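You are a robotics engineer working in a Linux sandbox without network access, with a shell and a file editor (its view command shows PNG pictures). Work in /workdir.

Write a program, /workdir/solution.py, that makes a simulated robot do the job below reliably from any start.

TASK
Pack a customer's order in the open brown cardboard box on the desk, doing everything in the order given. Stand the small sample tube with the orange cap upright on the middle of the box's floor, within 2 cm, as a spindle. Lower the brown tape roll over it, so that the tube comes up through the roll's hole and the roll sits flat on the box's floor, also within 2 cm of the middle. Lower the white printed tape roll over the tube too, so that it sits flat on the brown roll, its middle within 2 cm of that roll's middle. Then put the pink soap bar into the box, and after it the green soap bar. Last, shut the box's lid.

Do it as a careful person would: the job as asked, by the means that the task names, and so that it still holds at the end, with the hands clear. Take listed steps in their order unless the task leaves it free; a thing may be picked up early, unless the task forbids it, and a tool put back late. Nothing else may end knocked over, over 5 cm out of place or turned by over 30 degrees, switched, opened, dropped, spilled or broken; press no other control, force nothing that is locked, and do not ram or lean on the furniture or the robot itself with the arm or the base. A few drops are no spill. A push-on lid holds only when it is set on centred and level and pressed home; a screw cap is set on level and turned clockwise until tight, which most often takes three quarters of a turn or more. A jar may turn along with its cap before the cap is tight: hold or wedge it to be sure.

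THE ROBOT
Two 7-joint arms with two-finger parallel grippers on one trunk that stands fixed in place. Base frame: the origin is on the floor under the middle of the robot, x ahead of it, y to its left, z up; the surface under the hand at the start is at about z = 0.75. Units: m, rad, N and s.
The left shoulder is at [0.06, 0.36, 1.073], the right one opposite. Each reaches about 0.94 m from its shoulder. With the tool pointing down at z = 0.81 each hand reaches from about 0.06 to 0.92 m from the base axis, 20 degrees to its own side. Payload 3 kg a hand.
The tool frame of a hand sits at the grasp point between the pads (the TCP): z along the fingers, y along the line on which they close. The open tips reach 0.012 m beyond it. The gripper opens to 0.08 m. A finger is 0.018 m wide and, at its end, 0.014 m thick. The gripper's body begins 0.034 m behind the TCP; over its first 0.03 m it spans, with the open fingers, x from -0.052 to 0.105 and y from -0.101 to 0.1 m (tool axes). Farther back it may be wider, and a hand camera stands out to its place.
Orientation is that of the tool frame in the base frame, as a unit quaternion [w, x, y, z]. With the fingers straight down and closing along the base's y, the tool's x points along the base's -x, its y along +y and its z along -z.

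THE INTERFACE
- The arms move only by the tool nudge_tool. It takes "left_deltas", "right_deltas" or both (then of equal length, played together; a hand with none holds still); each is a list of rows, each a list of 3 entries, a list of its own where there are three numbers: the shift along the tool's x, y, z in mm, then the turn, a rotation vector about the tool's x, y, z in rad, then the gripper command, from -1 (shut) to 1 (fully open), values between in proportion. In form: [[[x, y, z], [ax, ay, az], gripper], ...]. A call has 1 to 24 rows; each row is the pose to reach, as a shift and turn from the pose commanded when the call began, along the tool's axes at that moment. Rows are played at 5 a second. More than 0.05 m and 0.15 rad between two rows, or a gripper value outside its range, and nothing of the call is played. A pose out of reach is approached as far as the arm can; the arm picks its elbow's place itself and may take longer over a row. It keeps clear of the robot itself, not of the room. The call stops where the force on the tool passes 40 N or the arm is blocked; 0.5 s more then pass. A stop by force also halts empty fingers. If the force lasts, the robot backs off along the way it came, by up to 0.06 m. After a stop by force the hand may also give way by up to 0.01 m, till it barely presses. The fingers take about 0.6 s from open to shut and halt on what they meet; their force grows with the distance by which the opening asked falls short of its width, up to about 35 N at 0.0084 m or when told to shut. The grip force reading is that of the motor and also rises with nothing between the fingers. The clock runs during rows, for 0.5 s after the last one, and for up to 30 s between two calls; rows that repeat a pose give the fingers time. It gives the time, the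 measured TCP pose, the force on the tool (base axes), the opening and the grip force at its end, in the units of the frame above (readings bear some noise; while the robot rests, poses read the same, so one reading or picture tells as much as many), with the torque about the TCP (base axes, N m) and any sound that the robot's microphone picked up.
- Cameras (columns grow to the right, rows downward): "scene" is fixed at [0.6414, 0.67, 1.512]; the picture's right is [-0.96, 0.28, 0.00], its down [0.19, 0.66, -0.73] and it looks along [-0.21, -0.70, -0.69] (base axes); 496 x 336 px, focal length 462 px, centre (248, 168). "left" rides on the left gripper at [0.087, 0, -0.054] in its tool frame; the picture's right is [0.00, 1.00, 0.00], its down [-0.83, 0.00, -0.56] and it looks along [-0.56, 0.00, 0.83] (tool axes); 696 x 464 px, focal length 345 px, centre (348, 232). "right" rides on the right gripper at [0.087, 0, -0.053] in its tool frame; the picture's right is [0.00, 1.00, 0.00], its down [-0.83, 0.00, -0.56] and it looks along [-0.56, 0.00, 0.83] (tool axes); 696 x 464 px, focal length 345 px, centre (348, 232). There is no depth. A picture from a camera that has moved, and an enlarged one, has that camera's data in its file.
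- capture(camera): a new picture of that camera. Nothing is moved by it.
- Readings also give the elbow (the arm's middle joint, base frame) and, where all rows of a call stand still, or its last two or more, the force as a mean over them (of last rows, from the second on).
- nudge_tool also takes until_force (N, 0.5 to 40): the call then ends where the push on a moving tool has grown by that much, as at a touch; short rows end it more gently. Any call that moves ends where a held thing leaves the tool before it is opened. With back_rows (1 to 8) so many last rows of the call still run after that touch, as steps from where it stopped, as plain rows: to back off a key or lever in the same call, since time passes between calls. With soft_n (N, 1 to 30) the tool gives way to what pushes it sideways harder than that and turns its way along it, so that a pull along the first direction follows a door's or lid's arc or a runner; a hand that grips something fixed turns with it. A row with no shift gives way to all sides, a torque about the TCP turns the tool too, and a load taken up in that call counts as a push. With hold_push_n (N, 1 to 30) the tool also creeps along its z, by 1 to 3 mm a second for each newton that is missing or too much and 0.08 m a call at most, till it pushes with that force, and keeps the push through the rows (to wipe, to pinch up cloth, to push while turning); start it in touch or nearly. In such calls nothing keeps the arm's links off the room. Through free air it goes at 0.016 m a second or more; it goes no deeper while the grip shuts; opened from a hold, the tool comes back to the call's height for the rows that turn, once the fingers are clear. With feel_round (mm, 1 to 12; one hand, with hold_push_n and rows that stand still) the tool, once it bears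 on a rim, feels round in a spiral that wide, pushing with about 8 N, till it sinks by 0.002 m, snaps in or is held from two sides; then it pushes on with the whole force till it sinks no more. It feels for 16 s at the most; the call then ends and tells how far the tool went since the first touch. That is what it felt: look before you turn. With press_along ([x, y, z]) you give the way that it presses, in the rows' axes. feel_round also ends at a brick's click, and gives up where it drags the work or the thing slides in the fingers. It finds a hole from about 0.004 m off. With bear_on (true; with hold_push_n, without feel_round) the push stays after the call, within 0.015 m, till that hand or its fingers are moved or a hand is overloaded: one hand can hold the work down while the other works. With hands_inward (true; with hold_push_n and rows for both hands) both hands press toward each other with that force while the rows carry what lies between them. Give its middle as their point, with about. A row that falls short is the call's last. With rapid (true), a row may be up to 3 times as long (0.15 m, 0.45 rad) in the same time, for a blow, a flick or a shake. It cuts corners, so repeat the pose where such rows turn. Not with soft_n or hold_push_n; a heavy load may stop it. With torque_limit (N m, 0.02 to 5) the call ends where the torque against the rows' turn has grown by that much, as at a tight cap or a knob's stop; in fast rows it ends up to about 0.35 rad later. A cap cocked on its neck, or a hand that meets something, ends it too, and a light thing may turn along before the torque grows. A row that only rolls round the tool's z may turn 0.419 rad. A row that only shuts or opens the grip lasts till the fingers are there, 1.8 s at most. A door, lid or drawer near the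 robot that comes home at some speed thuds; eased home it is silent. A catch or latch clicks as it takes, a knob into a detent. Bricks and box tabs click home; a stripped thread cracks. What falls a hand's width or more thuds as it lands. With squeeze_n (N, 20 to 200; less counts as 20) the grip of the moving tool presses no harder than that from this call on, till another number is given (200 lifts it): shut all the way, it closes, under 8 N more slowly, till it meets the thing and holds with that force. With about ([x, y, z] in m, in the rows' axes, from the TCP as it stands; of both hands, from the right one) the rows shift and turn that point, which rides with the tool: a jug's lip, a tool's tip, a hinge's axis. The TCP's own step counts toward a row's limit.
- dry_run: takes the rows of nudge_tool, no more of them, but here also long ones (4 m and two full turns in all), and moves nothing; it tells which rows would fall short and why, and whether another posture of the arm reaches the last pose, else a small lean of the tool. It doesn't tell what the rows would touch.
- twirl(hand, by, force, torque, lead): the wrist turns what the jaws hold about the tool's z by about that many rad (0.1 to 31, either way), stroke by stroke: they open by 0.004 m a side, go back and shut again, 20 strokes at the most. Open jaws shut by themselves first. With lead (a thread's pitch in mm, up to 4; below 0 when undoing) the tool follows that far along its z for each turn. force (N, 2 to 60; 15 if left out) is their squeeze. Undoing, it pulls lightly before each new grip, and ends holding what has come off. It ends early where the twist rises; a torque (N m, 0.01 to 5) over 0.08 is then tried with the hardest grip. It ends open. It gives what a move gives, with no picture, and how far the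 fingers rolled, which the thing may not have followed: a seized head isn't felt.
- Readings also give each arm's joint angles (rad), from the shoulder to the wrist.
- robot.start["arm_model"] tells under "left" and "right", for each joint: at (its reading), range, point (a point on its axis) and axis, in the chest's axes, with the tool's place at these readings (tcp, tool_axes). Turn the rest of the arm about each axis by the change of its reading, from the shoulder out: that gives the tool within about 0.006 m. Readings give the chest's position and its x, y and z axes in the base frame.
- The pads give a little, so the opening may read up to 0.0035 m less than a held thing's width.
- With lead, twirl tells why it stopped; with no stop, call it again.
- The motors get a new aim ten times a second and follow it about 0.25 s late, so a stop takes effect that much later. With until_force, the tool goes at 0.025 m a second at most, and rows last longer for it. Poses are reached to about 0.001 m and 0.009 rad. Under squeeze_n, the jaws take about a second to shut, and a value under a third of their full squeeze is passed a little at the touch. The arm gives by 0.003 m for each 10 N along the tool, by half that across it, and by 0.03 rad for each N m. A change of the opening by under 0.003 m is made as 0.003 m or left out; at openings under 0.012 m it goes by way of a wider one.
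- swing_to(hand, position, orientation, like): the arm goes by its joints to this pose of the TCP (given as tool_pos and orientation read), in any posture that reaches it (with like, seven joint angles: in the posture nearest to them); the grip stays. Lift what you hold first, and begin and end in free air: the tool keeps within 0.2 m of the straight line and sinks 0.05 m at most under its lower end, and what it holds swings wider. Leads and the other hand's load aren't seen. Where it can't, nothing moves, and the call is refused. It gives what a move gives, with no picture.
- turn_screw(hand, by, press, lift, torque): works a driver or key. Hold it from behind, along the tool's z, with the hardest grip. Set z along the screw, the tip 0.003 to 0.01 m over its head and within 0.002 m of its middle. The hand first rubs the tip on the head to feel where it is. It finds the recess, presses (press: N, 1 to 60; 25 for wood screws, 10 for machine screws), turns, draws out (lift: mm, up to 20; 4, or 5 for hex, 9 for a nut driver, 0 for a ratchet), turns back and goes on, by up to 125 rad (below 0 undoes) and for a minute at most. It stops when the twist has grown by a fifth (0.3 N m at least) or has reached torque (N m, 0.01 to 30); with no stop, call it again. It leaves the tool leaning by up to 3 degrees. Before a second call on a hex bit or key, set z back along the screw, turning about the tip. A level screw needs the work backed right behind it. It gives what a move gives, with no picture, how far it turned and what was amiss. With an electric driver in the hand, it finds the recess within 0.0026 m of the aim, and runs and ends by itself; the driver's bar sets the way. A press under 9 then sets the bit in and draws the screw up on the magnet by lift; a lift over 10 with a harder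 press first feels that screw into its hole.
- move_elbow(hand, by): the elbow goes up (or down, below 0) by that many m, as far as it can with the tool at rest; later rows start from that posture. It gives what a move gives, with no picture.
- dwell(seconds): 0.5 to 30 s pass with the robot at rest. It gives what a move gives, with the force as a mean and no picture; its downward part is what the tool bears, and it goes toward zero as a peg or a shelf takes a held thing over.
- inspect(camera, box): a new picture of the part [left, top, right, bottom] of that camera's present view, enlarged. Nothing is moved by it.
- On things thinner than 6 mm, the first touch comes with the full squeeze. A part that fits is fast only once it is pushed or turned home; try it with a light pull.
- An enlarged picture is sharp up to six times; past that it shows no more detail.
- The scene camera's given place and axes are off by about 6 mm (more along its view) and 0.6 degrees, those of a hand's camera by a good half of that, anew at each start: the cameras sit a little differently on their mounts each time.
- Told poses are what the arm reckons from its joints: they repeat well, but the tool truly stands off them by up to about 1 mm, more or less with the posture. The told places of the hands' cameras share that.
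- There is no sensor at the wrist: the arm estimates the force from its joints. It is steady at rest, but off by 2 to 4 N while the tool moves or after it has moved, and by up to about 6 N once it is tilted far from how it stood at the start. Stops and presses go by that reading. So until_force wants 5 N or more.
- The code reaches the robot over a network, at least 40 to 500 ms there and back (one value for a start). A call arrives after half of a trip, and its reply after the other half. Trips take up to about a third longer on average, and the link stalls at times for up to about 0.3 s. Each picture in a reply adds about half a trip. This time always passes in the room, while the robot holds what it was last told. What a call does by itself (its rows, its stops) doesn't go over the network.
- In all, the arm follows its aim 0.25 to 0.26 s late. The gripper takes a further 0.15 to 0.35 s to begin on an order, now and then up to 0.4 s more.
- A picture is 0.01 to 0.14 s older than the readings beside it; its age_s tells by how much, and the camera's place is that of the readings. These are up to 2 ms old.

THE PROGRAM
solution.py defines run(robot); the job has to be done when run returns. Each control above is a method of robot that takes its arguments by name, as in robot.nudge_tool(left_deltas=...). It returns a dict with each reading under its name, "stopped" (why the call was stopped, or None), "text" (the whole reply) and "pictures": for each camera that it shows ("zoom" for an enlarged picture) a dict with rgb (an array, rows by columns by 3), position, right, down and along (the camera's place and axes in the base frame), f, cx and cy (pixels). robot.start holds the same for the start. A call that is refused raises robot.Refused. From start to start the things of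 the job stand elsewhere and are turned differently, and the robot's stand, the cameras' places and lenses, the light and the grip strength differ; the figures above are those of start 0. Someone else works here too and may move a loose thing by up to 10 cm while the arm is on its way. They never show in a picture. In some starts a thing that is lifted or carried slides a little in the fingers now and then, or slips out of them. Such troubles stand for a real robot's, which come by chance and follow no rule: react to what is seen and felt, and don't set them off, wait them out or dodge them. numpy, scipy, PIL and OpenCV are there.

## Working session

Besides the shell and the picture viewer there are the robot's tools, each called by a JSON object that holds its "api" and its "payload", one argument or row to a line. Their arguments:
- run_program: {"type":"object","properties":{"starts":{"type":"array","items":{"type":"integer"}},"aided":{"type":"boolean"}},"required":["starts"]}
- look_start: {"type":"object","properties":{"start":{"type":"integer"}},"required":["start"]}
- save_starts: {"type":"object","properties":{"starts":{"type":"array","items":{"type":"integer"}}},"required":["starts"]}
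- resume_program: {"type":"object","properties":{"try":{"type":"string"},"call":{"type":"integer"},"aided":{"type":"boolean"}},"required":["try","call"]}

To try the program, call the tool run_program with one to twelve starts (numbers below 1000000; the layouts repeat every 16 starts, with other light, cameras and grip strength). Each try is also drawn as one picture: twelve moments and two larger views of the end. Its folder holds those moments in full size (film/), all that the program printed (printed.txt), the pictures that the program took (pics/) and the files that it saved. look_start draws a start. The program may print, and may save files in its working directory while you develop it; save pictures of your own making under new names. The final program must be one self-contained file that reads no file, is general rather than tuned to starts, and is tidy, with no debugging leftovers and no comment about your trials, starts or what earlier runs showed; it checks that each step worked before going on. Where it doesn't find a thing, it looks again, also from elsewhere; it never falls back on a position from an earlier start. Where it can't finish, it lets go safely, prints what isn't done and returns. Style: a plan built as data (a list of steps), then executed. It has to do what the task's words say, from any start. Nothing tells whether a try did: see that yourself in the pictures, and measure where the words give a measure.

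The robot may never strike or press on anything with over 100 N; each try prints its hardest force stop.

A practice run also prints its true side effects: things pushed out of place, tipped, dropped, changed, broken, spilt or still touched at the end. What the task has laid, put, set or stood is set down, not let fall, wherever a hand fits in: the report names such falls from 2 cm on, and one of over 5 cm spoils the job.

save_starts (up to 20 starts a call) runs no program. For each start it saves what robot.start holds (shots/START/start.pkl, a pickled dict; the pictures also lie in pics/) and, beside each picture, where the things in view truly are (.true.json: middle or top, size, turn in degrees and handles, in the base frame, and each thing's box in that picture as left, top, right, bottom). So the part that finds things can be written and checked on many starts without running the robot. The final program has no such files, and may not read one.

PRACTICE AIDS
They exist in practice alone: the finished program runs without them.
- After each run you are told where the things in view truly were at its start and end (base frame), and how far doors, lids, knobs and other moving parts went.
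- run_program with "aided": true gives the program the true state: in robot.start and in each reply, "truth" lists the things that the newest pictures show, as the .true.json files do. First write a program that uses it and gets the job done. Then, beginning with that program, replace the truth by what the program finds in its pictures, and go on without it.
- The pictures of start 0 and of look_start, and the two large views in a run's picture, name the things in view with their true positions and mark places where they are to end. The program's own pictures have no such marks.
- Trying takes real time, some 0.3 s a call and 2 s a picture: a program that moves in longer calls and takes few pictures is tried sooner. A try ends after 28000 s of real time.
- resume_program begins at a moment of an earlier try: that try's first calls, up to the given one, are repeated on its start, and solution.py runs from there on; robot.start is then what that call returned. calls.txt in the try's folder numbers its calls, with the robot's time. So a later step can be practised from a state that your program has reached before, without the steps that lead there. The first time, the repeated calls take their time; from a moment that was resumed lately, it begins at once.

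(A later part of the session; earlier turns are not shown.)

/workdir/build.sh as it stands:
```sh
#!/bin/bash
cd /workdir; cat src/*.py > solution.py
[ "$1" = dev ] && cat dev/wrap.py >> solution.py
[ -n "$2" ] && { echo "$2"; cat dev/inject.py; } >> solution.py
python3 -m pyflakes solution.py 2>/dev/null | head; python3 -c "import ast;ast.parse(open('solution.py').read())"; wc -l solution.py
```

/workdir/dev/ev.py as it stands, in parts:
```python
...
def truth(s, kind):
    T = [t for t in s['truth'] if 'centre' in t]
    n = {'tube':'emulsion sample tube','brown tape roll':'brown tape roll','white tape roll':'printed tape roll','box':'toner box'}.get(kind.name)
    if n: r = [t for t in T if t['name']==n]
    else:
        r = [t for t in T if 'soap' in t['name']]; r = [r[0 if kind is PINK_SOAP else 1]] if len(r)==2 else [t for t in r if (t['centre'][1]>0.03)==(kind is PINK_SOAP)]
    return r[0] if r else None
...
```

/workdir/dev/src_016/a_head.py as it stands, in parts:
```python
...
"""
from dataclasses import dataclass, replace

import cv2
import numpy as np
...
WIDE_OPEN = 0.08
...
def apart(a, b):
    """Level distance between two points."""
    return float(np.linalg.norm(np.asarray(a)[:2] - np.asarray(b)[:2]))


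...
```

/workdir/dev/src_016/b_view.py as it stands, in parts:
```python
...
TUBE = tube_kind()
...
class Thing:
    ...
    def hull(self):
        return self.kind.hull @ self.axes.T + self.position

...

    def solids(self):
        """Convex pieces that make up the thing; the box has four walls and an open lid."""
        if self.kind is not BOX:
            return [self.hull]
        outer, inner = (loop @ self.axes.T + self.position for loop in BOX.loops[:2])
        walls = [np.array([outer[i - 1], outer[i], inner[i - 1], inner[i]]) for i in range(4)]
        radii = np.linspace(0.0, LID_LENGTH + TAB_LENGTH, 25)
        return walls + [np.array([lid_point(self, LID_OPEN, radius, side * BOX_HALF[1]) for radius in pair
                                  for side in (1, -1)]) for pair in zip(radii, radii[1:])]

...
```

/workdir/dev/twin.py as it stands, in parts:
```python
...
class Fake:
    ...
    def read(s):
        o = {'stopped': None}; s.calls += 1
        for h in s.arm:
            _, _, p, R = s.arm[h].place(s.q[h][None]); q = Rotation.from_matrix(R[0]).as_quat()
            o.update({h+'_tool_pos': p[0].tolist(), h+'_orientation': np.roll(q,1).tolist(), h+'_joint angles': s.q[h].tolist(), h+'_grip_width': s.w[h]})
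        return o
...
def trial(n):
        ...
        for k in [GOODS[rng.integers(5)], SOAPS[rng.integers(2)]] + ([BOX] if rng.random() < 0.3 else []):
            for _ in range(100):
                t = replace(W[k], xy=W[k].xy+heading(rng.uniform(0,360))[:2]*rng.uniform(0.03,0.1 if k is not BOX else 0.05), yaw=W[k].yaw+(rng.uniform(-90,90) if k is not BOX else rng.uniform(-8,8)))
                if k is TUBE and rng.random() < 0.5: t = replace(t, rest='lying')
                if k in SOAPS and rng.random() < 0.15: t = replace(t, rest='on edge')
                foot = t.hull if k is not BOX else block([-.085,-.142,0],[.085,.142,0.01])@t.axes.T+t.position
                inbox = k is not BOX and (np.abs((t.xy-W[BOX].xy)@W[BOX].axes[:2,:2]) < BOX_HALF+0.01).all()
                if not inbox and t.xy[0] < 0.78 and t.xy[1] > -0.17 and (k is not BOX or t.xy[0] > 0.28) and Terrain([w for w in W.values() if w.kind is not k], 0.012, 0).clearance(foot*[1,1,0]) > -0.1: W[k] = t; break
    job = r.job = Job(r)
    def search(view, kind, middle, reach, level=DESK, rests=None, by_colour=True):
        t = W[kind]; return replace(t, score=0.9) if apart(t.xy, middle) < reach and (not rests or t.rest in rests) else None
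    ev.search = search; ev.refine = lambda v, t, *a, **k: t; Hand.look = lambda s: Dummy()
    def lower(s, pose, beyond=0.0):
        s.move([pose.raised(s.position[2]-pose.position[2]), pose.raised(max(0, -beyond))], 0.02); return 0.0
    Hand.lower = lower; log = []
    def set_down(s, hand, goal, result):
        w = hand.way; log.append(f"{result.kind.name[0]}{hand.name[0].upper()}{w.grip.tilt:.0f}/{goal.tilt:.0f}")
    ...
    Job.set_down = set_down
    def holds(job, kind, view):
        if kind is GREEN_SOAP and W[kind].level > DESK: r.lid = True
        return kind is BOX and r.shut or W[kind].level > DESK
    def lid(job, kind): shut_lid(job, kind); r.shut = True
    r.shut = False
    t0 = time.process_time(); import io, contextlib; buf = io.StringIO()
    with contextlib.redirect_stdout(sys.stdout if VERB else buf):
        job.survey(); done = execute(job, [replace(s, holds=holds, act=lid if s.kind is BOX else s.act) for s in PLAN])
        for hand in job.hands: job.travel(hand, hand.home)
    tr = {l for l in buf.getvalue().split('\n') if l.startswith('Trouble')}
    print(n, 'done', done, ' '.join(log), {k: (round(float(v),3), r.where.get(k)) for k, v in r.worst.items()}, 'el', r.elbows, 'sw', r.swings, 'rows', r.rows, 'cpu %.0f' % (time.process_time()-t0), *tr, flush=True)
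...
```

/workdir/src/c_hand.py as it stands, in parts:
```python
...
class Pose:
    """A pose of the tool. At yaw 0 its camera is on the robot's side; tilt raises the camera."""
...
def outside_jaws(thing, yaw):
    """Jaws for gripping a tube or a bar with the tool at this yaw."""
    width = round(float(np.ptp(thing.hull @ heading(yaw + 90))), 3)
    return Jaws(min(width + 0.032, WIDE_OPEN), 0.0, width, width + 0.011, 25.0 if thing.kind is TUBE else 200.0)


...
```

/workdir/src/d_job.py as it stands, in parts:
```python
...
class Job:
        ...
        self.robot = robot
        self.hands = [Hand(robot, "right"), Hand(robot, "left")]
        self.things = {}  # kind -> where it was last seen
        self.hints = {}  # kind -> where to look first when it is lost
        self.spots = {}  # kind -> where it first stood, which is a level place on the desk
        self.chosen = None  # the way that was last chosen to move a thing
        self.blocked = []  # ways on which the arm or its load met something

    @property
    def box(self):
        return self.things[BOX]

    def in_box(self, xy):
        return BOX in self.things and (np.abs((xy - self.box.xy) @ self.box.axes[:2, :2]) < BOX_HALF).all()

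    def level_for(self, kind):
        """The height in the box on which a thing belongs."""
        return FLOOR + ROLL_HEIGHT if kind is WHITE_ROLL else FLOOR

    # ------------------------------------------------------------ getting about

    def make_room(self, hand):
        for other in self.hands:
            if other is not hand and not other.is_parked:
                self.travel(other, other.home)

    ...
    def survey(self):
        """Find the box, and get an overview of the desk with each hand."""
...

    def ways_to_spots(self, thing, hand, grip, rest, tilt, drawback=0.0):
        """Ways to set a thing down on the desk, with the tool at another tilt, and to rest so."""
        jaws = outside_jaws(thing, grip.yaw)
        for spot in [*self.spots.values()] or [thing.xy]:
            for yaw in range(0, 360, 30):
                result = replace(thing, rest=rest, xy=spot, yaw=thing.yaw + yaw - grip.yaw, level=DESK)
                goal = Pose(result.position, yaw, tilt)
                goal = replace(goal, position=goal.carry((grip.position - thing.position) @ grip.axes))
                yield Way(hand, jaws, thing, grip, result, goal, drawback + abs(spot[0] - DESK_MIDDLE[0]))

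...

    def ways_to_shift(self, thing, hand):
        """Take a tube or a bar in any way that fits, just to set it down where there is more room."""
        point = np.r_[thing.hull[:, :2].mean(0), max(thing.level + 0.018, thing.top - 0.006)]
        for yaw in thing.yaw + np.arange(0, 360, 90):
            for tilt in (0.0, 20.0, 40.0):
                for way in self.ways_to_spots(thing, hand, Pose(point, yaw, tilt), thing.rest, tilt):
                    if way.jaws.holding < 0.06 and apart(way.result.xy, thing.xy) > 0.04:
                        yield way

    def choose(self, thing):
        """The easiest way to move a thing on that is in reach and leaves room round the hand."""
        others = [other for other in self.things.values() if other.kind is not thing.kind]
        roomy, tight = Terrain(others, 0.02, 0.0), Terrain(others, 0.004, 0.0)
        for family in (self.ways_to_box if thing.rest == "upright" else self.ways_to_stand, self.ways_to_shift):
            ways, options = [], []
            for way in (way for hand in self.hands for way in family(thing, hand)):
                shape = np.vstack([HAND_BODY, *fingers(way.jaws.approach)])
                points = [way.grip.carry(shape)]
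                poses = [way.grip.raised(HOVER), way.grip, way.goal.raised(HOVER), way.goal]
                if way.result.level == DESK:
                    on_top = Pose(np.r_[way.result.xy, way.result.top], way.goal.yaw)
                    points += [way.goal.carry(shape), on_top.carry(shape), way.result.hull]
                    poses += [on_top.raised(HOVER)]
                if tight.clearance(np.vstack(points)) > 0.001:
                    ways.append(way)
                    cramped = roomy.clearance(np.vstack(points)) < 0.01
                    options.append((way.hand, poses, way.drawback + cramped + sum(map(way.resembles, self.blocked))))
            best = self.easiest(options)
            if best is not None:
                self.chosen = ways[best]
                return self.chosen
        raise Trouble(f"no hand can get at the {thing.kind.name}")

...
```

```bash
cd /workdir; (timeout 540 python3 dev/twin.py 16-56 > /tmp/t1.txt 2>&1 &) ; timeout 540 python3 dev/twin.py 56-96 > /tmp/t2.txt 2>&1; sleep 20; cat /tmp/t1.txt /tmp/t2.txt | sed -e "s/'hand.*el/el/; s/[{}']//g; s/15\/15//g" | cut -c1-330
```

```text
16 done 6 tL bL wL pL-15/75 pL0/0 gL-15/75 gL0/0 room: (0.03, 85), j3: (0.677, 92), nimble: (0.025, 85), spare: (0.171, 65), el 4 sw 0 rows 636 cpu 7
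17 done 6 tL bL wL pL-15/75 pL0/0 gL-15/75 gL0/0 room: (0.028, 87), j3: (0.834, 59), nimble: (0.033, 87), spare: (0.167, 65), el 3 sw 0 rows 657 cpu 6
18 done 6 tL bL wL pL-15/75 pL0/0 gL-15/75 gL0/0 room: (0.02, 89), j3: (0.952, 62), nimble: (0.026, 89), spare: (0.168, 68), el 4 sw 0 rows 684 cpu 6
19 done 6 tL bL wL pL-15/75 pL0/0 gL-15/75 gR0/0 room: (0.047, 63), j3: (1.005, 62), nimble: (0.036, 98), spare: (0.072, 68), el 2 sw 0 rows 695 cpu 6
20 done 6 tL bL wL pL-15/75 pL0/0 gR-15/75 gL0/0 room: (0.03, 79), j3: (0.659, 67), nimble: (0.043, 93), spare: (0.113, 66), el 6 sw 0 rows 711 cpu 5
21 done 6 tL bL wL pL-15/75 pL0/0 gL42/-48 gL0/0 room: (0.018, 90), j3: (0.823, 105), nimble: (0.041, 90), spare: (0.129, 69), el 3 sw 0 rows 692 cpu 7
22 done 6 tL bL wL pL42/-48 pL0/0 gL-15/75 gR0/0 room: (0.041, 66), j3: (0.81, 47), nimble: (0.037, 90), spare: (0.121, 71), el 4 sw 0 rows 713 cpu 9
23 done 6 tL bL wL pL-15/75 pL0/0 gL42/-48 gR0/0 room: (0.044, 64), j3: (0.931, 63), nimble: (0.041, 89), spare: (0.042, 69), el 2 sw 0 rows 729 cpu 7
24 done 6 tL bL wL pL42/-48 pL0/0 gL-15/75 gL0/0 room: (0.02, 84), j3: (0.795, 53), nimble: (0.026, 84), spare: (0.218, 60), el 1 sw 0 rows 671 cpu 6
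25 done 6 tL bL wL pL42/-48 pL0/0 gL-15/75 gL0/0 room: (0.025, 87), j3: (0.791, 55), nimble: (0.02, 87), spare: (0.131, 63), el 4 sw 0 rows 670 cpu 6
26 done 6 tL bL wL pL-15/75 pL0/0 gL42/-48 gL0/0 room: (0.037, 83), j3: (0.601, 90), nimble: (0.031, 83), spare: (0.444, 54), el 1 sw 0 rows 640 cpu 6
27 done 6 tL bL wL pL42/-48 pL0/0 gL42/-48 gL0/0 room: (0.02, 87), j3: (0.762, 102), nimble: (0.026, 87), spare: (0.167, 68), el 2 sw 0 rows 663 cpu 6
28 done 6 tL bL wL pL-15/75 pL0/0 gL-15/75 gL0/0 room: (0.02, 88), j3: (0.925, 61), nimble: (0.026, 88), spare: (0.171, 67), el 2 sw 0 rows 686 cpu 6
29 done 6 tL bL wL pL42/-48 pL0/0 gL-15/75 gL0/0 room: (0.034, 60), j3: (0.785, 97), nimble: (0.022, 90), spare: (0.187, 59), el 6 sw 0 rows 688 cpu 7
30 done 6 tL bL wL pL-15/75 pL0/0 gL-15/75 gL0/0 room: (0.029, 81), j3: (0.643, 86), nimble: (0.025, 81), spare: (0.316, 53), el 0 sw 0 rows 606 cpu 7
31 done 6 tL bL wL pL42/-48 pL0/0 gL-15/75 gL0/0 room: (0.024, 85), j3: (0.84, 53), nimble: (0.024, 85), spare: (0.081, 61), el 4 sw 0 rows 627 cpu 6
32 done 6 tL bL wL pL-15/75 pL0/0 gL-15/75 gL0/0 room: (0.021, 83), j3: (0.715, 98), nimble: (0.026, 83), spare: (0.312, 53), el 1 sw 0 rows 609 cpu 7
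33 done 6 tL bL wL pL-15/75 pL0/0 gL-15/75 gL0/0 room: (0.024, 82), j3: (0.61, 97), nimble: (0.025, 82), spare: (0.415, 82), el 1 sw 0 rows 599 cpu 6
34 done 6 tL bL wL pL42/-48 pL0/0 gL-15/75 gL0/0 room: (0.036, 86), j3: (0.721, 96), nimble: (0.023, 86), spare: (0.17, 67), el 5 sw 0 rows 672 cpu 7
35 done 6 tL bL wL pL-15/75 pL0/0 gL-15/75 gR0/0 room: (0.036, 60), j3: (0.644, 59), nimble: (0.036, 94), spare: (0.214, 91), el 2 sw 0 rows 632 cpu 6
36 done 6 tL bL wL pL-15/75 pL0/0 gL42/-48 gL0/0 room: (0.027, 60), j3: (0.804, 75), nimble: (0.045, 60), spare: (0.113, 89), el 3 sw 0 rows 665 cpu 7
37 done 0  room: (0.3, 7), j3: (0.505, 26), nimble: (0.071, 26), spare: (0.579, 26), el 0 sw 0 rows 178 cpu 4 Trouble with stand the tube on the middle of the boxs floor: no hand can get at the tube.
38 done 6 tL bL wL pL-15/75 pL0/0 gL-15/75 gL0/0 room: (0.022, 88), j3: (0.738, 103), nimble: (0.035, 88), spare: (0.182, 68), el 3 sw 0 rows 686 cpu 7
39 done 6 tL bL wL pL-15/75 pL0/0 gL-15/75 gR0/0 room: (0.044, 62), j3: (0.94, 61), nimble: (0.041, 88), spare: (0.044, 67), el 3 sw 0 rows 696 cpu 7
40 done 6 tL bL wL pL-15/75 pL0/0 gL-15/75 gL0/0 room: (0.021, 82), j3: (0.695, 97), nimble: (0.026, 82), spare: (0.233, 59), el 0 sw 0 rows 655 cpu 7
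41 done 6 tL bL wL pL-15/75 pL0/0 gL-15/75 gL0/0 room: (0.021, 91), j3: (0.816, 63), nimble: (0.031, 91), spare: (0.059, 69), el 4 sw 0 rows 701 cpu 6
42 done 6 tL bL wL pL-15/75 pL0/0 gL-15/75 gL0/0 room: (0.02, 90), j3: (0.779, 62), nimble: (0.026, 90), spare: (0.169, 68), el 4 sw 0 rows 693 cpu 7
43 done 6 tL bL wL pL42/-48 pL0/0 gL-15/75 gL20/20 gR0/0 room: (0.038, 63), j3: (0.792, 74), nimble: (0.032, 103), spare: (0.039, 73), el 5 sw 0 rows 748 cpu 14
44 done 6 tL bL wL pL-15/75 pL0/0 gL-15/75 gL0/0 room: (0.034, 89), j3: (0.74, 62), nimble: (0.031, 89), spare: (0.221, 68), el 3 sw 0 rows 686 cpu 7
45 done 6 tL bL wL pL-15/75 pL0/0 gR-15/75 gR0/0 room: (0.043, 77), j3: (0.959, 61), nimble: (0.025, 87), spare: (0.169, 67), el 3 sw 0 rows 702 cpu 7
46 done 6 tL bL wL pL-15/75 pL0/0 gL-15/75 gL0/0 room: (0.022, 88), j3: (0.758, 103), nimble: (0.036, 88), spare: (0.187, 68), el 3 sw 0 rows 660 cpu 7
47 done 0  room: (0.334, 5), j3: (0.384, 23), nimble: (0.071, 23), spare: (0.545, 23), el 0 sw 0 rows 134 cpu 5 Trouble with stand the tube on the middle of the boxs floor: no hand can get at the tube.
48 done 6 tL bL wL pL-15/75 pL0/0 gL-15/75 gL0/0 room: (0.026, 87), j3: (0.954, 61), nimble: (0.025, 87), spare: (0.168, 67), el 2 sw 0 rows 659 cpu 7
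49 done 0  room: (0.302, 6), j3: (0.399, 7), nimble: (0.071, 26), spare: (0.545, 26), el 0 sw 0 rows 163 cpu 6 Trouble with stand the tube on the middle of the boxs floor: no hand can get at the tube.
50 done 6 tL bL wL pL-15/75 pL0/0 gR-15/75 gR0/0 room: (0.048, 78), j3: (0.907, 61), nimble: (0.026, 87), spare: (0.166, 67), el 2 sw 0 rows 703 cpu 8
51 done 6 tL bL wL pL-15/75 pL0/0 gL-15/75 gR0/0 room: (0.042, 72), j3: (0.923, 63), nimble: (0.035, 98), spare: (0.074, 69), el 1 sw 0 rows 691 cpu 7
52 done 6 tL bL wL pL-15/75 pL0/0 gL-15/75 gL0/0 room: (0.03, 87), j3: (0.769, 61), nimble: (0.044, 87), spare: (0.111, 67), el 3 sw 0 rows 676 cpu 7
53 done 6 tL bL wL pL-15/75 pL0/0 gL-15/75 gL0/0 room: (0.021, 90), j3: (0.78, 62), nimble: (0.042, 90), spare: (0.129, 68), el 4 sw 0 rows 691 cpu 7
54 done 6 tL bL wL pL-15/75 pL0/0 gL-15/75 gL0/0 room: (0.02, 86), j3: (0.757, 59), nimble: (0.026, 86), spare: (0.168, 65), el 3 sw 0 rows 667 cpu 7
55 done 6 tL bL wL pL-15/75 pL0/0 gL-15/75 gR0/0 room: (0.044, 62), j3: (0.94, 61), nimble: (0.041, 86), spare: (0.044, 67), el 1 sw 0 rows 699 cpu 7
56 done 6 tL bL wL pL42/-48 pL0/0 gL-15/75 gL0/0 room: (0.018, 90), j3: (0.871, 52), nimble: (0.033, 90), spare: (0.101, 60), el 4 sw 0 rows 687 cpu 8
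57 done 0  room: (0.301, 7), j3: (0.436, 26), nimble: (0.071, 26), spare: (0.566, 26), el 0 sw 0 rows 181 cpu 5 Trouble with stand the tube on the middle of the boxs floor: no hand can get at the tube.
58 done 6 tL bL wL pL-15/75 pL0/0 gL-15/75 gL0/0 room: (0.023, 89), j3: (0.746, 62), nimble: (0.025, 89), spare: (0.165, 68), el 3 sw 0 rows 687 cpu 7
59 done 6 tL bL wL pL42/-48 pL0/0 gR-15/75 gR0/0 room: (0.041, 62), j3: (0.767, 69), nimble: (0.025, 87), spare: (0.165, 67), el 3 sw 0 rows 678 cpu 7
60 done 6 tL bL wL pL-15/75 pL0/0 gL-15/75 gR0/0 room: (0.047, 25), j3: (1.095, 62), nimble: (0.036, 87), spare: (0.05, 68), el 1 sw 0 rows 705 cpu 6
61 done 6 tL bL wL pL-15/75 pL0/0 gL-15/75 gL0/0 room: (0.026, 86), j3: (0.594, 78), nimble: (0.025, 86), spare: (0.139, 60), el 2 sw 0 rows 676 cpu 6
62 done 6 tL bL wL pL-15/75 pL0/0 gL42/-48 gL0/0 room: (0.018, 82), j3: (0.808, 97), nimble: (0.025, 82), spare: (0.416, 82), el 2 sw 0 rows 599 cpu 6
63 done 6 tL bL wL pL42/-48 pL0/0 gL42/-48 gL0/0 room: (0.022, 85), j3: (0.852, 61), nimble: (0.026, 85), spare: (0.167, 67), el 1 sw 0 rows 643 cpu 6
64 done 6 tL bL wL pL-15/75 pL0/0 gL-15/75 gL0/0 room: (0.027, 85), j3: (0.552, 59), nimble: (0.025, 85), spare: (0.169, 65), el 2 sw 0 rows 640 cpu 6
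65 done 6 tL bL wL pL-15/75 pL0/0 gL-15/75 gL0/0 room: (0.027, 87), j3: (1.039, 61), nimble: (0.025, 87), spare: (0.165, 67), el 2 sw 0 rows 669 cpu 6
66 done 6 tL bL wL pL-15/75 pL0/0 gL-15/75 gL0/0 room: (0.018, 86), j3: (0.805, 101), nimble: (0.025, 86), spare: (0.17, 67), el 2 sw 0 rows 685 cpu 6
67 done 6 tL bL wL pL42/-48 pR0/0 gR-15/75 gL0/0 room: (0.036, 86), j3: (0.84, 53), nimble: (0.04, 98), spare: (0.034, 85), el 3 sw 0 rows 688 cpu 6
68 done 6 tL bL wL pL-15/75 pL0/0 gL42/-48 gL0/0 room: (0.026, 87), j3: (0.8, 61), nimble: (0.045, 87), spare: (0.107, 67), el 2 sw 0 rows 674 cpu 6
69 done 6 tL bL wL pL-15/75 pL0/0 gL-15/75 gL0/0 room: (0.029, 89), j3: (0.75, 63), nimble: (0.029, 88), spare: (0.125, 69), el 3 sw 0 rows 692 cpu 7
70 done 6 tL bL wL pL-15/75 pL0/0 gL-15/75 gL0/0 room: (0.029, 85), j3: (0.865, 60), nimble: (0.025, 85), spare: (0.171, 66), el 2 sw 0 rows 671 cpu 7
71 done 6 tL bL wL pL-15/75 pL0/0 gL-15/75 gR0/0 room: (0.046, 63), j3: (1.012, 62), nimble: (0.041, 89), spare: (0.047, 68), el 2 sw 0 rows 724 cpu 6
72 done 6 tL bL wL pL42/-48 pL0/0 gL-15/75 gL0/0 room: (0.027, 84), j3: (0.864, 52), nimble: (0.033, 84), spare: (0.243, 59), el 2 sw 0 rows 656 cpu 7
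73 done 6 tL bL wL pL-15/75 pL0/0 gL-15/75 gL0/0 room: (0.018, 91), j3: (0.78, 71), nimble: (0.031, 91), spare: (0.089, 70), el 4 sw 0 rows 684 cpu 7
74 done 6 tL bL wL pL-15/75 pL0/0 gL-15/75 gL0/0 room: (0.022, 83), j3: (0.674, 98), nimble: (0.026, 83), spare: (0.415, 83), el 1 sw 0 rows 632 cpu 7
75 done 6 tL bL wL pL42/-48 pL0/0 gL-15/75 gL0/0 room: (0.033, 91), j3: (0.58, 98), nimble: (0.034, 91), spare: (0.259, 66), el 2 sw 0 rows 695 cpu 6
76 done 6 tL bL wL pL-15/75 pL0/0 gL-15/75 gL0/0 room: (0.025, 88), j3: (0.979, 61), nimble: (0.025, 88), spare: (0.17, 67), el 2 sw 0 rows 709 cpu 7
77 done 0  room: (0.332, 6), j3: (0.486, 24), nimble: (0.07, 24), spare: (0.546, 24), el 0 sw 0 rows 161 cpu 5 Trouble with stand the tube on the middle of the boxs floor: no hand can get at the tube.
78 done 6 tL bL wL pL-15/75 pL0/0 gL-15/75 gL0/0 room: (0.024, 80), j3: (0.593, 95), nimble: (0.025, 80), spare: (0.416, 80), el 1 sw 0 rows 593 cpu 7
79 done 0  room: (0.334, 5), j3: (0.401, 23), nimble: (0.071, 23), spare: (0.563, 23), el 0 sw 0 rows 135 cpu 5 Trouble with stand the tube on the middle of the boxs floor: no hand can get at the tube.
80 done 6 tL bL wL pL-15/75 pL0/0 gR-15/75 gL0/0 room: (0.043, 89), j3: (0.735, 94), nimble: (0.031, 92), spare: (0.177, 67), el 5 sw 0 rows 685 cpu 7
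81 done 6 tL bL wL pL-15/75 pL0/0 gL-15/75 gL0/0 room: (0.023, 87), j3: (0.717, 61), nimble: (0.036, 87), spare: (0.095, 67), el 3 sw 0 rows 655 cpu 6
82 done 6 tL bL wL pL-15/75 pL0/0 gL-15/75 gL0/0 room: (0.027, 88), j3: (1.076, 61), nimble: (0.025, 88), spare: (0.167, 67), el 2 sw 0 rows 695 cpu 6
83 done 6 tL bL wL pL-15/75 pL0/0 gL-15/75 gR0/0 room: (0.035, 68), j3: (0.775, 48), nimble: (0.035, 104), spare: (0.051, 67), el 5 sw 0 rows 724 cpu 8
84 done 6 tL bL wL pL-15/75 pL0/0 gL-15/75 gL0/0 room: (0.03, 85), j3: (0.675, 92), nimble: (0.044, 85), spare: (0.111, 65), el 3 sw 0 rows 656 cpu 7
85 done 6 tL bL wL pL-15/75 pL0/0 gL-15/75 gL0/0 room: (0.021, 90), j3: (0.691, 105), nimble: (0.042, 90), spare: (0.124, 68), el 4 sw 0 rows 693 cpu 7
86 done 6 tL bL wL pL42/-48 pL0/0 gL-15/75 gL0/0 room: (0.018, 84), j3: (0.827, 53), nimble: (0.024, 84), spare: (0.096, 61), el 1 sw 0 rows 662 cpu 6
87 done 6 tL bL wL pL42/-48 pL0/0 gL-15/75 gR0/0 room: (0.03, 62), j3: (0.791, 102), nimble: (0.041, 86), spare: (0.062, 61), el 1 sw 0 rows 698 cpu 7
88 done 6 tL bL wL pL-15/75 pL0/0 gL-15/75 gL0/0 room: (0.024, 87), j3: (0.934, 61), nimble: (0.025, 87), spare: (0.168, 67), el 3 sw 0 rows 672 cpu 7
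89 done 6 tL bL wL pL42/-48 pL0/0 gL42/-48 gL0/0 room: (0.018, 87), j3: (0.806, 102), nimble: (0.031, 87), spare: (0.098, 62), el 2 sw 0 rows 659 cpu 6
90 done 6 tL bL wL pL-15/75 pL0/0 gL-15/75 gL0/0 room: (0.023, 90), j3: (0.76, 63), nimble: (0.026, 90), spare: (0.17, 69), el 4 sw 0 rows 678 cpu 7
91 done 6 tL bL wL pL42/-48 pL0/0 gL-15/75 gL0/0 room: (0.033, 84), j3: (0.808, 91), nimble: (0.024, 84), spare: (0.214, 60), el 5 sw 0 rows 644 cpu 7
92 done 6 tL bL wL pL-15/75 pL0/0 gL42/-48 gL0/0 room: (0.02, 91), j3: (0.987, 61), nimble: (0.029, 91), spare: (0.02, 81), el 4 sw 0 rows 731 cpu 7
93 done 6 tL bL wL pL-15/75 pL0/0 gL-15/75 gL0/0 room: (0.02, 89), j3: (0.959, 61), nimble: (0.026, 89), spare: (0.169, 67), el 3 sw 0 rows 691 cpu 7
94 done 0  room: (0.332, 5), j3: (0.45, 23), nimble: (0.07, 23), spare: (0.545, 23), el 0 sw 0 rows 137 cpu 5 Trouble with stand the tube on the middle of the boxs floor: no hand can get at the tube.
95 done 6 tL bL wL pL42/-48 pL0/0 gL-15/75 gL0/0 room: (0.028, 86), j3: (0.854, 61), nimble: (0.025, 86), spare: (0.167, 67), el 2 sw 0 rows 638 cpu 7
```

```bash
cd /workdir; python3 - <<'E'
def sub(f, a, b):
    s=open(f).read(); assert s.count(a)==1, (f, a, s.count(a)); open(f,'w').write(s.replace(a,b))
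sub('src/a_head.py', "from dataclasses import dataclass, replace\n", "from dataclasses import dataclass, replace\nfrom itertools import combinations_with_replacement\n")
sub('src/d_job.py', '''        """Ways to set a thing down on the desk, with the tool at another tilt, and to rest so."""
        jaws = outside_jaws(thing, grip.yaw)
        for spot in [*self.spots.values()] or [thing.xy]:
''', '''        """Ways to set a thing down on a free place of the desk, with the tool at another tilt, to rest so."""
        jaws = outside_jaws(thing, grip.yaw)
        for spot in self.free_spots(thing):
''')
sub('src/d_job.py', '''    def ways_to_spots(self''', '''    def free_spots(self, thing):
        """Places at and between those where things first stood, that no other thing is near."""
        others = [other.xy for other in self.things.values() if other.kind is not thing.kind]
        spots = []
        for first, second in combinations_with_replacement([*self.spots.values()] or [thing.xy], 2):
            if all(apart((first + second) / 2, taken) > 0.05 for taken in others + spots):
                spots.append((first + second) / 2)
        return spots

    def ways_to_spots(self''')
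sub('dev/twin.py', "job.survey(); done", "job.survey(); job.spots.setdefault(TUBE, np.array(truth(st, TUBE)['centre'][:2])); done")
E
./build.sh dev; (timeout 540 python3 dev/twin.py 37 47 49 57 77 79 94 43 0-4 > /tmp/t1.txt 2>&1 &) ; timeout 540 python3 dev/twin.py 4-16 > /tmp/t2.txt 2>&1; sleep 20; cat /tmp/t1.txt /tmp/t2.txt | sed -e "s/'hand.*el/el/; s/[{}']//g; s/15\/15//g" | cut -c1-330
```

```text
1320 solution.py
37 done 0  room: (0.3, 7), j3: (0.505, 26), nimble: (0.071, 26), spare: (0.579, 26), el 0 sw 0 rows 178 cpu 7 Trouble with stand the tube on the middle of the boxs floor: no hand can get at the tube.
47 done 6 tL0/0 tL42/-48 tL bL wL pL42/-48 pL0/0 gL42/-48 gL0/0 room: (0.022, 110), j3: (0.798, 25), nimble: (0.026, 110), spare: (0.192, 86), el 4 sw 0 rows 745 cpu 34
49 done 6 tR40/40 tR0/0 tR0/0 tR0/0 tR-15/75 tL bL wL pL-15/75 pL0/0 gL-15/75 gL0/0 room: (0.021, 147), j3: (0.71, 162), nimble: (0.026, 147), spare: (0.206, 123), el 2 sw 0 rows 968 cpu 33 Trouble with stand the tube on the middle of the boxs floor: the tube does not stay upright.
57 done 0  room: (0.301, 7), j3: (0.436, 26), nimble: (0.071, 26), spare: (0.566, 26), el 0 sw 0 rows 181 cpu 11 Trouble with stand the tube on the middle of the boxs floor: no hand can get at the tube.
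77 done 6 tL20/20 tL42/-48 tL bL wL pL-15/75 pL0/0 gL-15/75 gL0/0 room: (0.021, 110), j3: (0.725, 32), nimble: (0.026, 110), spare: (0.202, 20), el 4 sw 0 rows 753 cpu 30
79 done 6 tL0/0 tL-15/75 tL bL wL pL42/-48 pL0/0 gL-15/75 gL0/0 room: (0.041, 87), j3: (0.72, 120), nimble: (0.032, 111), spare: (0.314, 87), el 7 sw 0 rows 731 cpu 22
94 done 6 tL0/0 tR-15/75 tL bL wL pL-15/75 pL0/0 gL-15/75 gL0/0 room: (0.024, 107), j3: (0.712, 37), nimble: (0.025, 107), spare: (0.416, 107), el 3 sw 0 rows 729 cpu 20
43 done 6 tL bL wL pL42/-48 pL0/0 gL-15/75 gR0/0 room: (0.034, 64), j3: (0.796, 74), nimble: (0.032, 93), spare: (0.036, 73), el 5 sw 0 rows 721 cpu 26
0 done 6 tL bL wL pL-15/75 pL0/0 gL-15/75 gL0/0 room: (0.025, 85), j3: (0.712, 59), nimble: (0.025, 85), spare: (0.167, 65), el 2 sw 0 rows 637 cpu 13
1 done 6 tL bL wL pL-15/75 pL0/0 gL-15/75 gL0/0 room: (0.024, 82), j3: (0.719, 58), nimble: (0.025, 82), spare: (0.415, 82), el 1 sw 0 rows 604 cpu 15
2 done 6 tL bL wL pL-15/75 pL0/0 gL-15/75 gL0/0 room: (0.023, 81), j3: (0.621, 96), nimble: (0.025, 81), spare: (0.415, 81), el 1 sw 0 rows 617 cpu 17
4 done 6 tL bL wL pL-15/75 pL0/0 gL42/-48 gL0/0 room: (0.025, 87), j3: (0.769, 61), nimble: (0.043, 86), spare: (0.111, 67), el 2 sw 0 rows 681 cpu 21
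5 done 6 tL bL wL pL-15/75 pL0/0 gL-15/75 gL0/0 room: (0.028, 88), j3: (0.633, 67), nimble: (0.041, 88), spare: (0.131, 66), el 4 sw 0 rows 662 cpu 23
6 done 6 tL bL wL pL42/-48 pL0/0 gL-15/75 gL0/0 room: (0.023, 84), j3: (0.741, 53), nimble: (0.026, 84), spare: (0.236, 60), el 1 sw 0 rows 669 cpu 18
7 done 6 tL bL wL pL-15/75 pL0/0 gR-15/75 gR0/0 room: (0.033, 60), j3: (0.662, 67), nimble: (0.041, 87), spare: (0.043, 65), el 3 sw 0 rows 696 cpu 22
8 done 6 tL bL wL pL-15/75 pL0/0 gL-15/75 gL0/0 room: (0.024, 85), j3: (0.659, 59), nimble: (0.026, 85), spare: (0.17, 65), el 2 sw 0 rows 659 cpu 22
9 done 6 tL bL wL pL42/-48 pL0/0 gL-15/75 gL0/0 room: (0.019, 90), j3: (0.616, 105), nimble: (0.031, 90), spare: (0.056, 68), el 4 sw 0 rows 668 cpu 17
10 done 6 tL bL wL pL-15/75 pL0/0 gL-15/75 gL0/0 room: (0.025, 84), j3: (0.581, 60), nimble: (0.025, 84), spare: (0.415, 84), el 1 sw 0 rows 636 cpu 14
11 done 6 tL bL wL pL42/-48 pL0/0 gL-15/75 gL0/0 room: (0.021, 84), j3: (0.711, 99), nimble: (0.026, 84), spare: (0.213, 61), el 1 sw 0 rows 646 cpu 20
12 done 6 tL bL wL pL-15/75 pL0/0 gL-15/75 gL0/0 room: (0.026, 86), j3: (0.854, 60), nimble: (0.025, 86), spare: (0.167, 66), el 2 sw 0 rows 674 cpu 18
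13 done 6 tL bL wL pL-15/75 pL0/0 gL-15/75 gL0/0 room: (0.022, 86), j3: (0.745, 60), nimble: (0.026, 86), spare: (0.171, 66), el 3 sw 0 rows 662 cpu 16
14 done 6 tL bL wL pL-15/75 pL0/0 gL-15/75 gL0/0 room: (0.023, 80), j3: (0.636, 95), nimble: (0.026, 80), spare: (0.396, 79), el 1 sw 0 rows 596 cpu 14
15 done 6 tL bL wL pL42/-48 pL0/0 gL-15/75 gL0/0 room: (0.022, 84), j3: (0.681, 99), nimble: (0.026, 84), spare: (0.239, 61), el 1 sw 0 rows 636 cpu 19
```

```bash
cd /workdir; sed -i "s/^    job = r.job = Job(r)/    if VERB: print([(k.name[:5], t.rest, t.xy.round(3).tolist(), round(t.yaw)) for k, t in W.items()])\n    job = r.job = Job(r)/" dev/twin.py; for n in 37 57 49; do python3 dev/twin.py -v $n | head -7 | cut -c1-400; done
```

```text
[('box', 'upright', [0.336, -0.139], 3), ('tube', 'lying', [0.503, -0.09], -232), ('brown', 'upright', [0.58, -0.032], 126), ('white', 'upright', [0.51, 0.329], -153), ('pink ', 'lying', [0.726, 0.083], 121), ('green', 'on edge', [0.779, -0.096], 0)]
Trouble with 'stand the tube on the middle of the box's floor': no hand can get at the tube.
Trouble with 'stand the tube on the middle of the box's floor': no hand can get at the tube.
Trouble with 'stand the tube on the middle of the box's floor': no hand can get at the tube.
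Trouble with 'stand the tube on the middle of the box's floor': no hand can get at the tube.
Trouble with 'stand the tube on the middle of the box's floor': no hand can get at the tube.
Trouble with 'stand the tube on the middle of the box's floor': no hand can get at the tube.
[('box', 'upright', [0.311, -0.102], -3), ('tube', 'lying', [0.483, -0.102], 117), ('brown', 'upright', [0.572, -0.04], 7), ('white', 'upright', [0.548, 0.325], -7), ('pink ', 'lying', [0.546, 0.145], 160), ('green', 'lying', [0.753, -0.03], 207)]
Trouble with 'stand the tube on the middle of the box's floor': no hand can get at the tube.
Trouble with 'stand the tube on the middle of the box's floor': no hand can get at the tube.
Trouble with 'stand the tube on the middle of the box's floor': no hand can get at the tube.
Trouble with 'stand the tube on the middle of the box's floor': no hand can get at the tube.
Trouble with 'stand the tube on the middle of the box's floor': no hand can get at the tube.
Trouble with 'stand the tube on the middle of the box's floor': no hand can get at the tube.
[('box', 'upright', [0.288, -0.098], 2), ('tube', 'lying', [0.429, 0.123], -31), ('brown', 'upright', [0.527, -0.077], 46), ('white', 'upright', [0.523, 0.227], -76), ('pink ', 'on edge', [0.691, 0.004], -149), ('green', 'lying', [0.679, -0.086], -2)]
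   17 tube right [0.41 0.13 0.77] 149 40.0 -> [0.51 0.02 0.77] 90 40.0 [ 0.65  0.76  0.25  1.58 -0.6   1.45 -0.42]
   27 tube right [0.51 0.02 0.77] 90 0.0 -> [0.53 0.1  0.77] 90 0.0 [ 0.42  0.69  0.39  1.79 -0.37  0.73 -0.57]
   37 tube right [0.52 0.1  0.77] 90 0.0 -> [0.59 0.01 0.77] 60 0.0 [ 0.35  0.66  0.28  1.8  -0.26  0.71 -0.27]
   47 tube right [0.59 0.01 0.77] 60 0.0 -> [0.54 0.09 0.77] 60 0.0 [ 0.49  0.68  0.3   1.77 -0.28  0.73 -0.11]
Trouble with 'stand the tube on the middle of the box's floor': the tube does not stay upright.
   59 tube right [0.53 0.08 0.77] 60 -15.0 -> [0.52 0.08 0.81] 150 75.0 [ 0.97  0.71  0.09  1.82 -1.46  1.4  -0.63]
```

```bash
cd /workdir; python3 - <<'E'
def sub(f, a, b):
    s=open(f).read(); assert s.count(a)==1, (f, a, s.count(a)); open(f,'w').write(s.replace(a,b))
sub('src/b_view.py', '''    def solids(self):''', '''    @property
    def middle(self):
        return self.hull[:, :2].mean(0)

    def turned(self, by):
        """The same thing, turned about its middle."""
        other = replace(self, yaw=self.yaw + by)
        return replace(other, xy=self.xy + self.middle - other.middle)

    def solids(self):''')
s=open('src/d_job.py').read()
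a=s.index('    def ways_to_shift'); b=s.index('    def choose')
s=s[:a]+'''    def ways_to_shift(self, thing, hand):
        """Take a tube or a bar in any way that fits, just to set it down where there is more room.

        The fingers may come down askew; they turn the thing as they shut."""
        point = np.r_[thing.middle, max(thing.level + 0.018, thing.top - 0.006)]
        for yaw in self.box.yaw + np.arange(0, 360, 15):
            skew = (yaw - thing.yaw + 90) % 180 - 90
            for tilt in (0.0, 15.0, 30.0, 45.0) if abs(skew) < 50 else ():
                for way in self.ways_to_spots(thing.turned(skew), hand, Pose(point, yaw, tilt), thing.rest, tilt):
                    if apart(way.result.xy, thing.xy) > 0.04:
                        jaws = replace(way.jaws, approach=min(way.jaws.approach + abs(skew) / 2000, WIDE_OPEN))
                        yield replace(way, jaws=jaws, drawback=way.drawback + abs(skew) / 60)

'''+s[b:]
open('src/d_job.py','w').write(s)
E
sed -n '/def choose/,/def let_go/p' src/d_job.py
```

```text
    def choose(self, thing):
        """The easiest way to move a thing on that is in reach and leaves room round the hand."""
        others = [other for other in self.things.values() if other.kind is not thing.kind]
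        roomy, tight = Terrain(others, 0.02, 0.0), Terrain(others, 0.004, 0.0)
        for family in (self.ways_to_box if thing.rest == "upright" else self.ways_to_stand, self.ways_to_shift):
            ways, options = [], []
            for way in (way for hand in self.hands for way in family(thing, hand)):
                shape = np.vstack([HAND_BODY, *fingers(way.jaws.approach)])
                points = [way.grip.carry(shape)]
                poses = [way.grip.raised(HOVER), way.grip, way.goal.raised(HOVER), way.goal]
                if way.result.level == DESK:
                    on_top = Pose(np.r_[way.result.xy, way.result.top], way.goal.yaw)
                    points += [way.goal.carry(shape), on_top.carry(shape), way.result.hull]
                    poses += [on_top.raised(HOVER)]
                if tight.clearance(np.vstack(points)) > 0.001:
                    ways.append(way)
                    cramped = roomy.clearance(np.vstack(points)) < 0.01
                    options.append((way.hand, poses, way.drawback + cramped + sum(map(way.resembles, self.blocked))))
            best = self.easiest(options)
            if best is not None:
                self.chosen = ways[best]
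                return self.chosen
        raise Trouble(f"no hand can get at the {thing.kind.name}")

    # ------------------------------------------------------------ handling

    def pick_up(self, kind):
        """Take hold of a thing after a last look from right above it, and lift it."""
        if kind not in self.things:
            self.find(kind)
        way = self.choose(self.things[kind])
        for _ in range(4):
            hand = way.hand
            hand.opening = way.jaws.approach
            self.travel(hand, way.grip.raised(HOVER))
            view = hand.look()
            for other in list(self.things.values()):
                if other.kind in GOODS and other.kind is not kind and other.level == DESK:
                    self.track(view, other)
            if not self.track(view, way.thing):
                self.lose(kind, way.thing.xy)
                self.find(kind)
                way = self.choose(self.things[kind])
                continue
            aimed, way = way, self.choose(self.things[kind])
            if way.hand is hand and way.jaws == aimed.jaws and way.grip.is_near(aimed.grip, 0.015, 20.0):
                break
        else:
            raise Trouble(f"the {kind.name} does not stay where it was seen")
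        self.lose(kind, way.thing.xy)
        if hand.lower(way.grip) > 0.004:
            hand.move([hand.pose.raised(HOVER)])
            raise Blocked(f"the hand met something above the {kind.name}")
        hand.way = way
        hand.set_jaws(way.jaws.command, squeeze_n=way.jaws.squeeze)
        if not hand.holds:
            raise Trouble(f"the fingers missed the {kind.name}")
        hand.move([hand.pose.raised(0.05)], 0.02)
        return way

    def let_go(self, hand):
```

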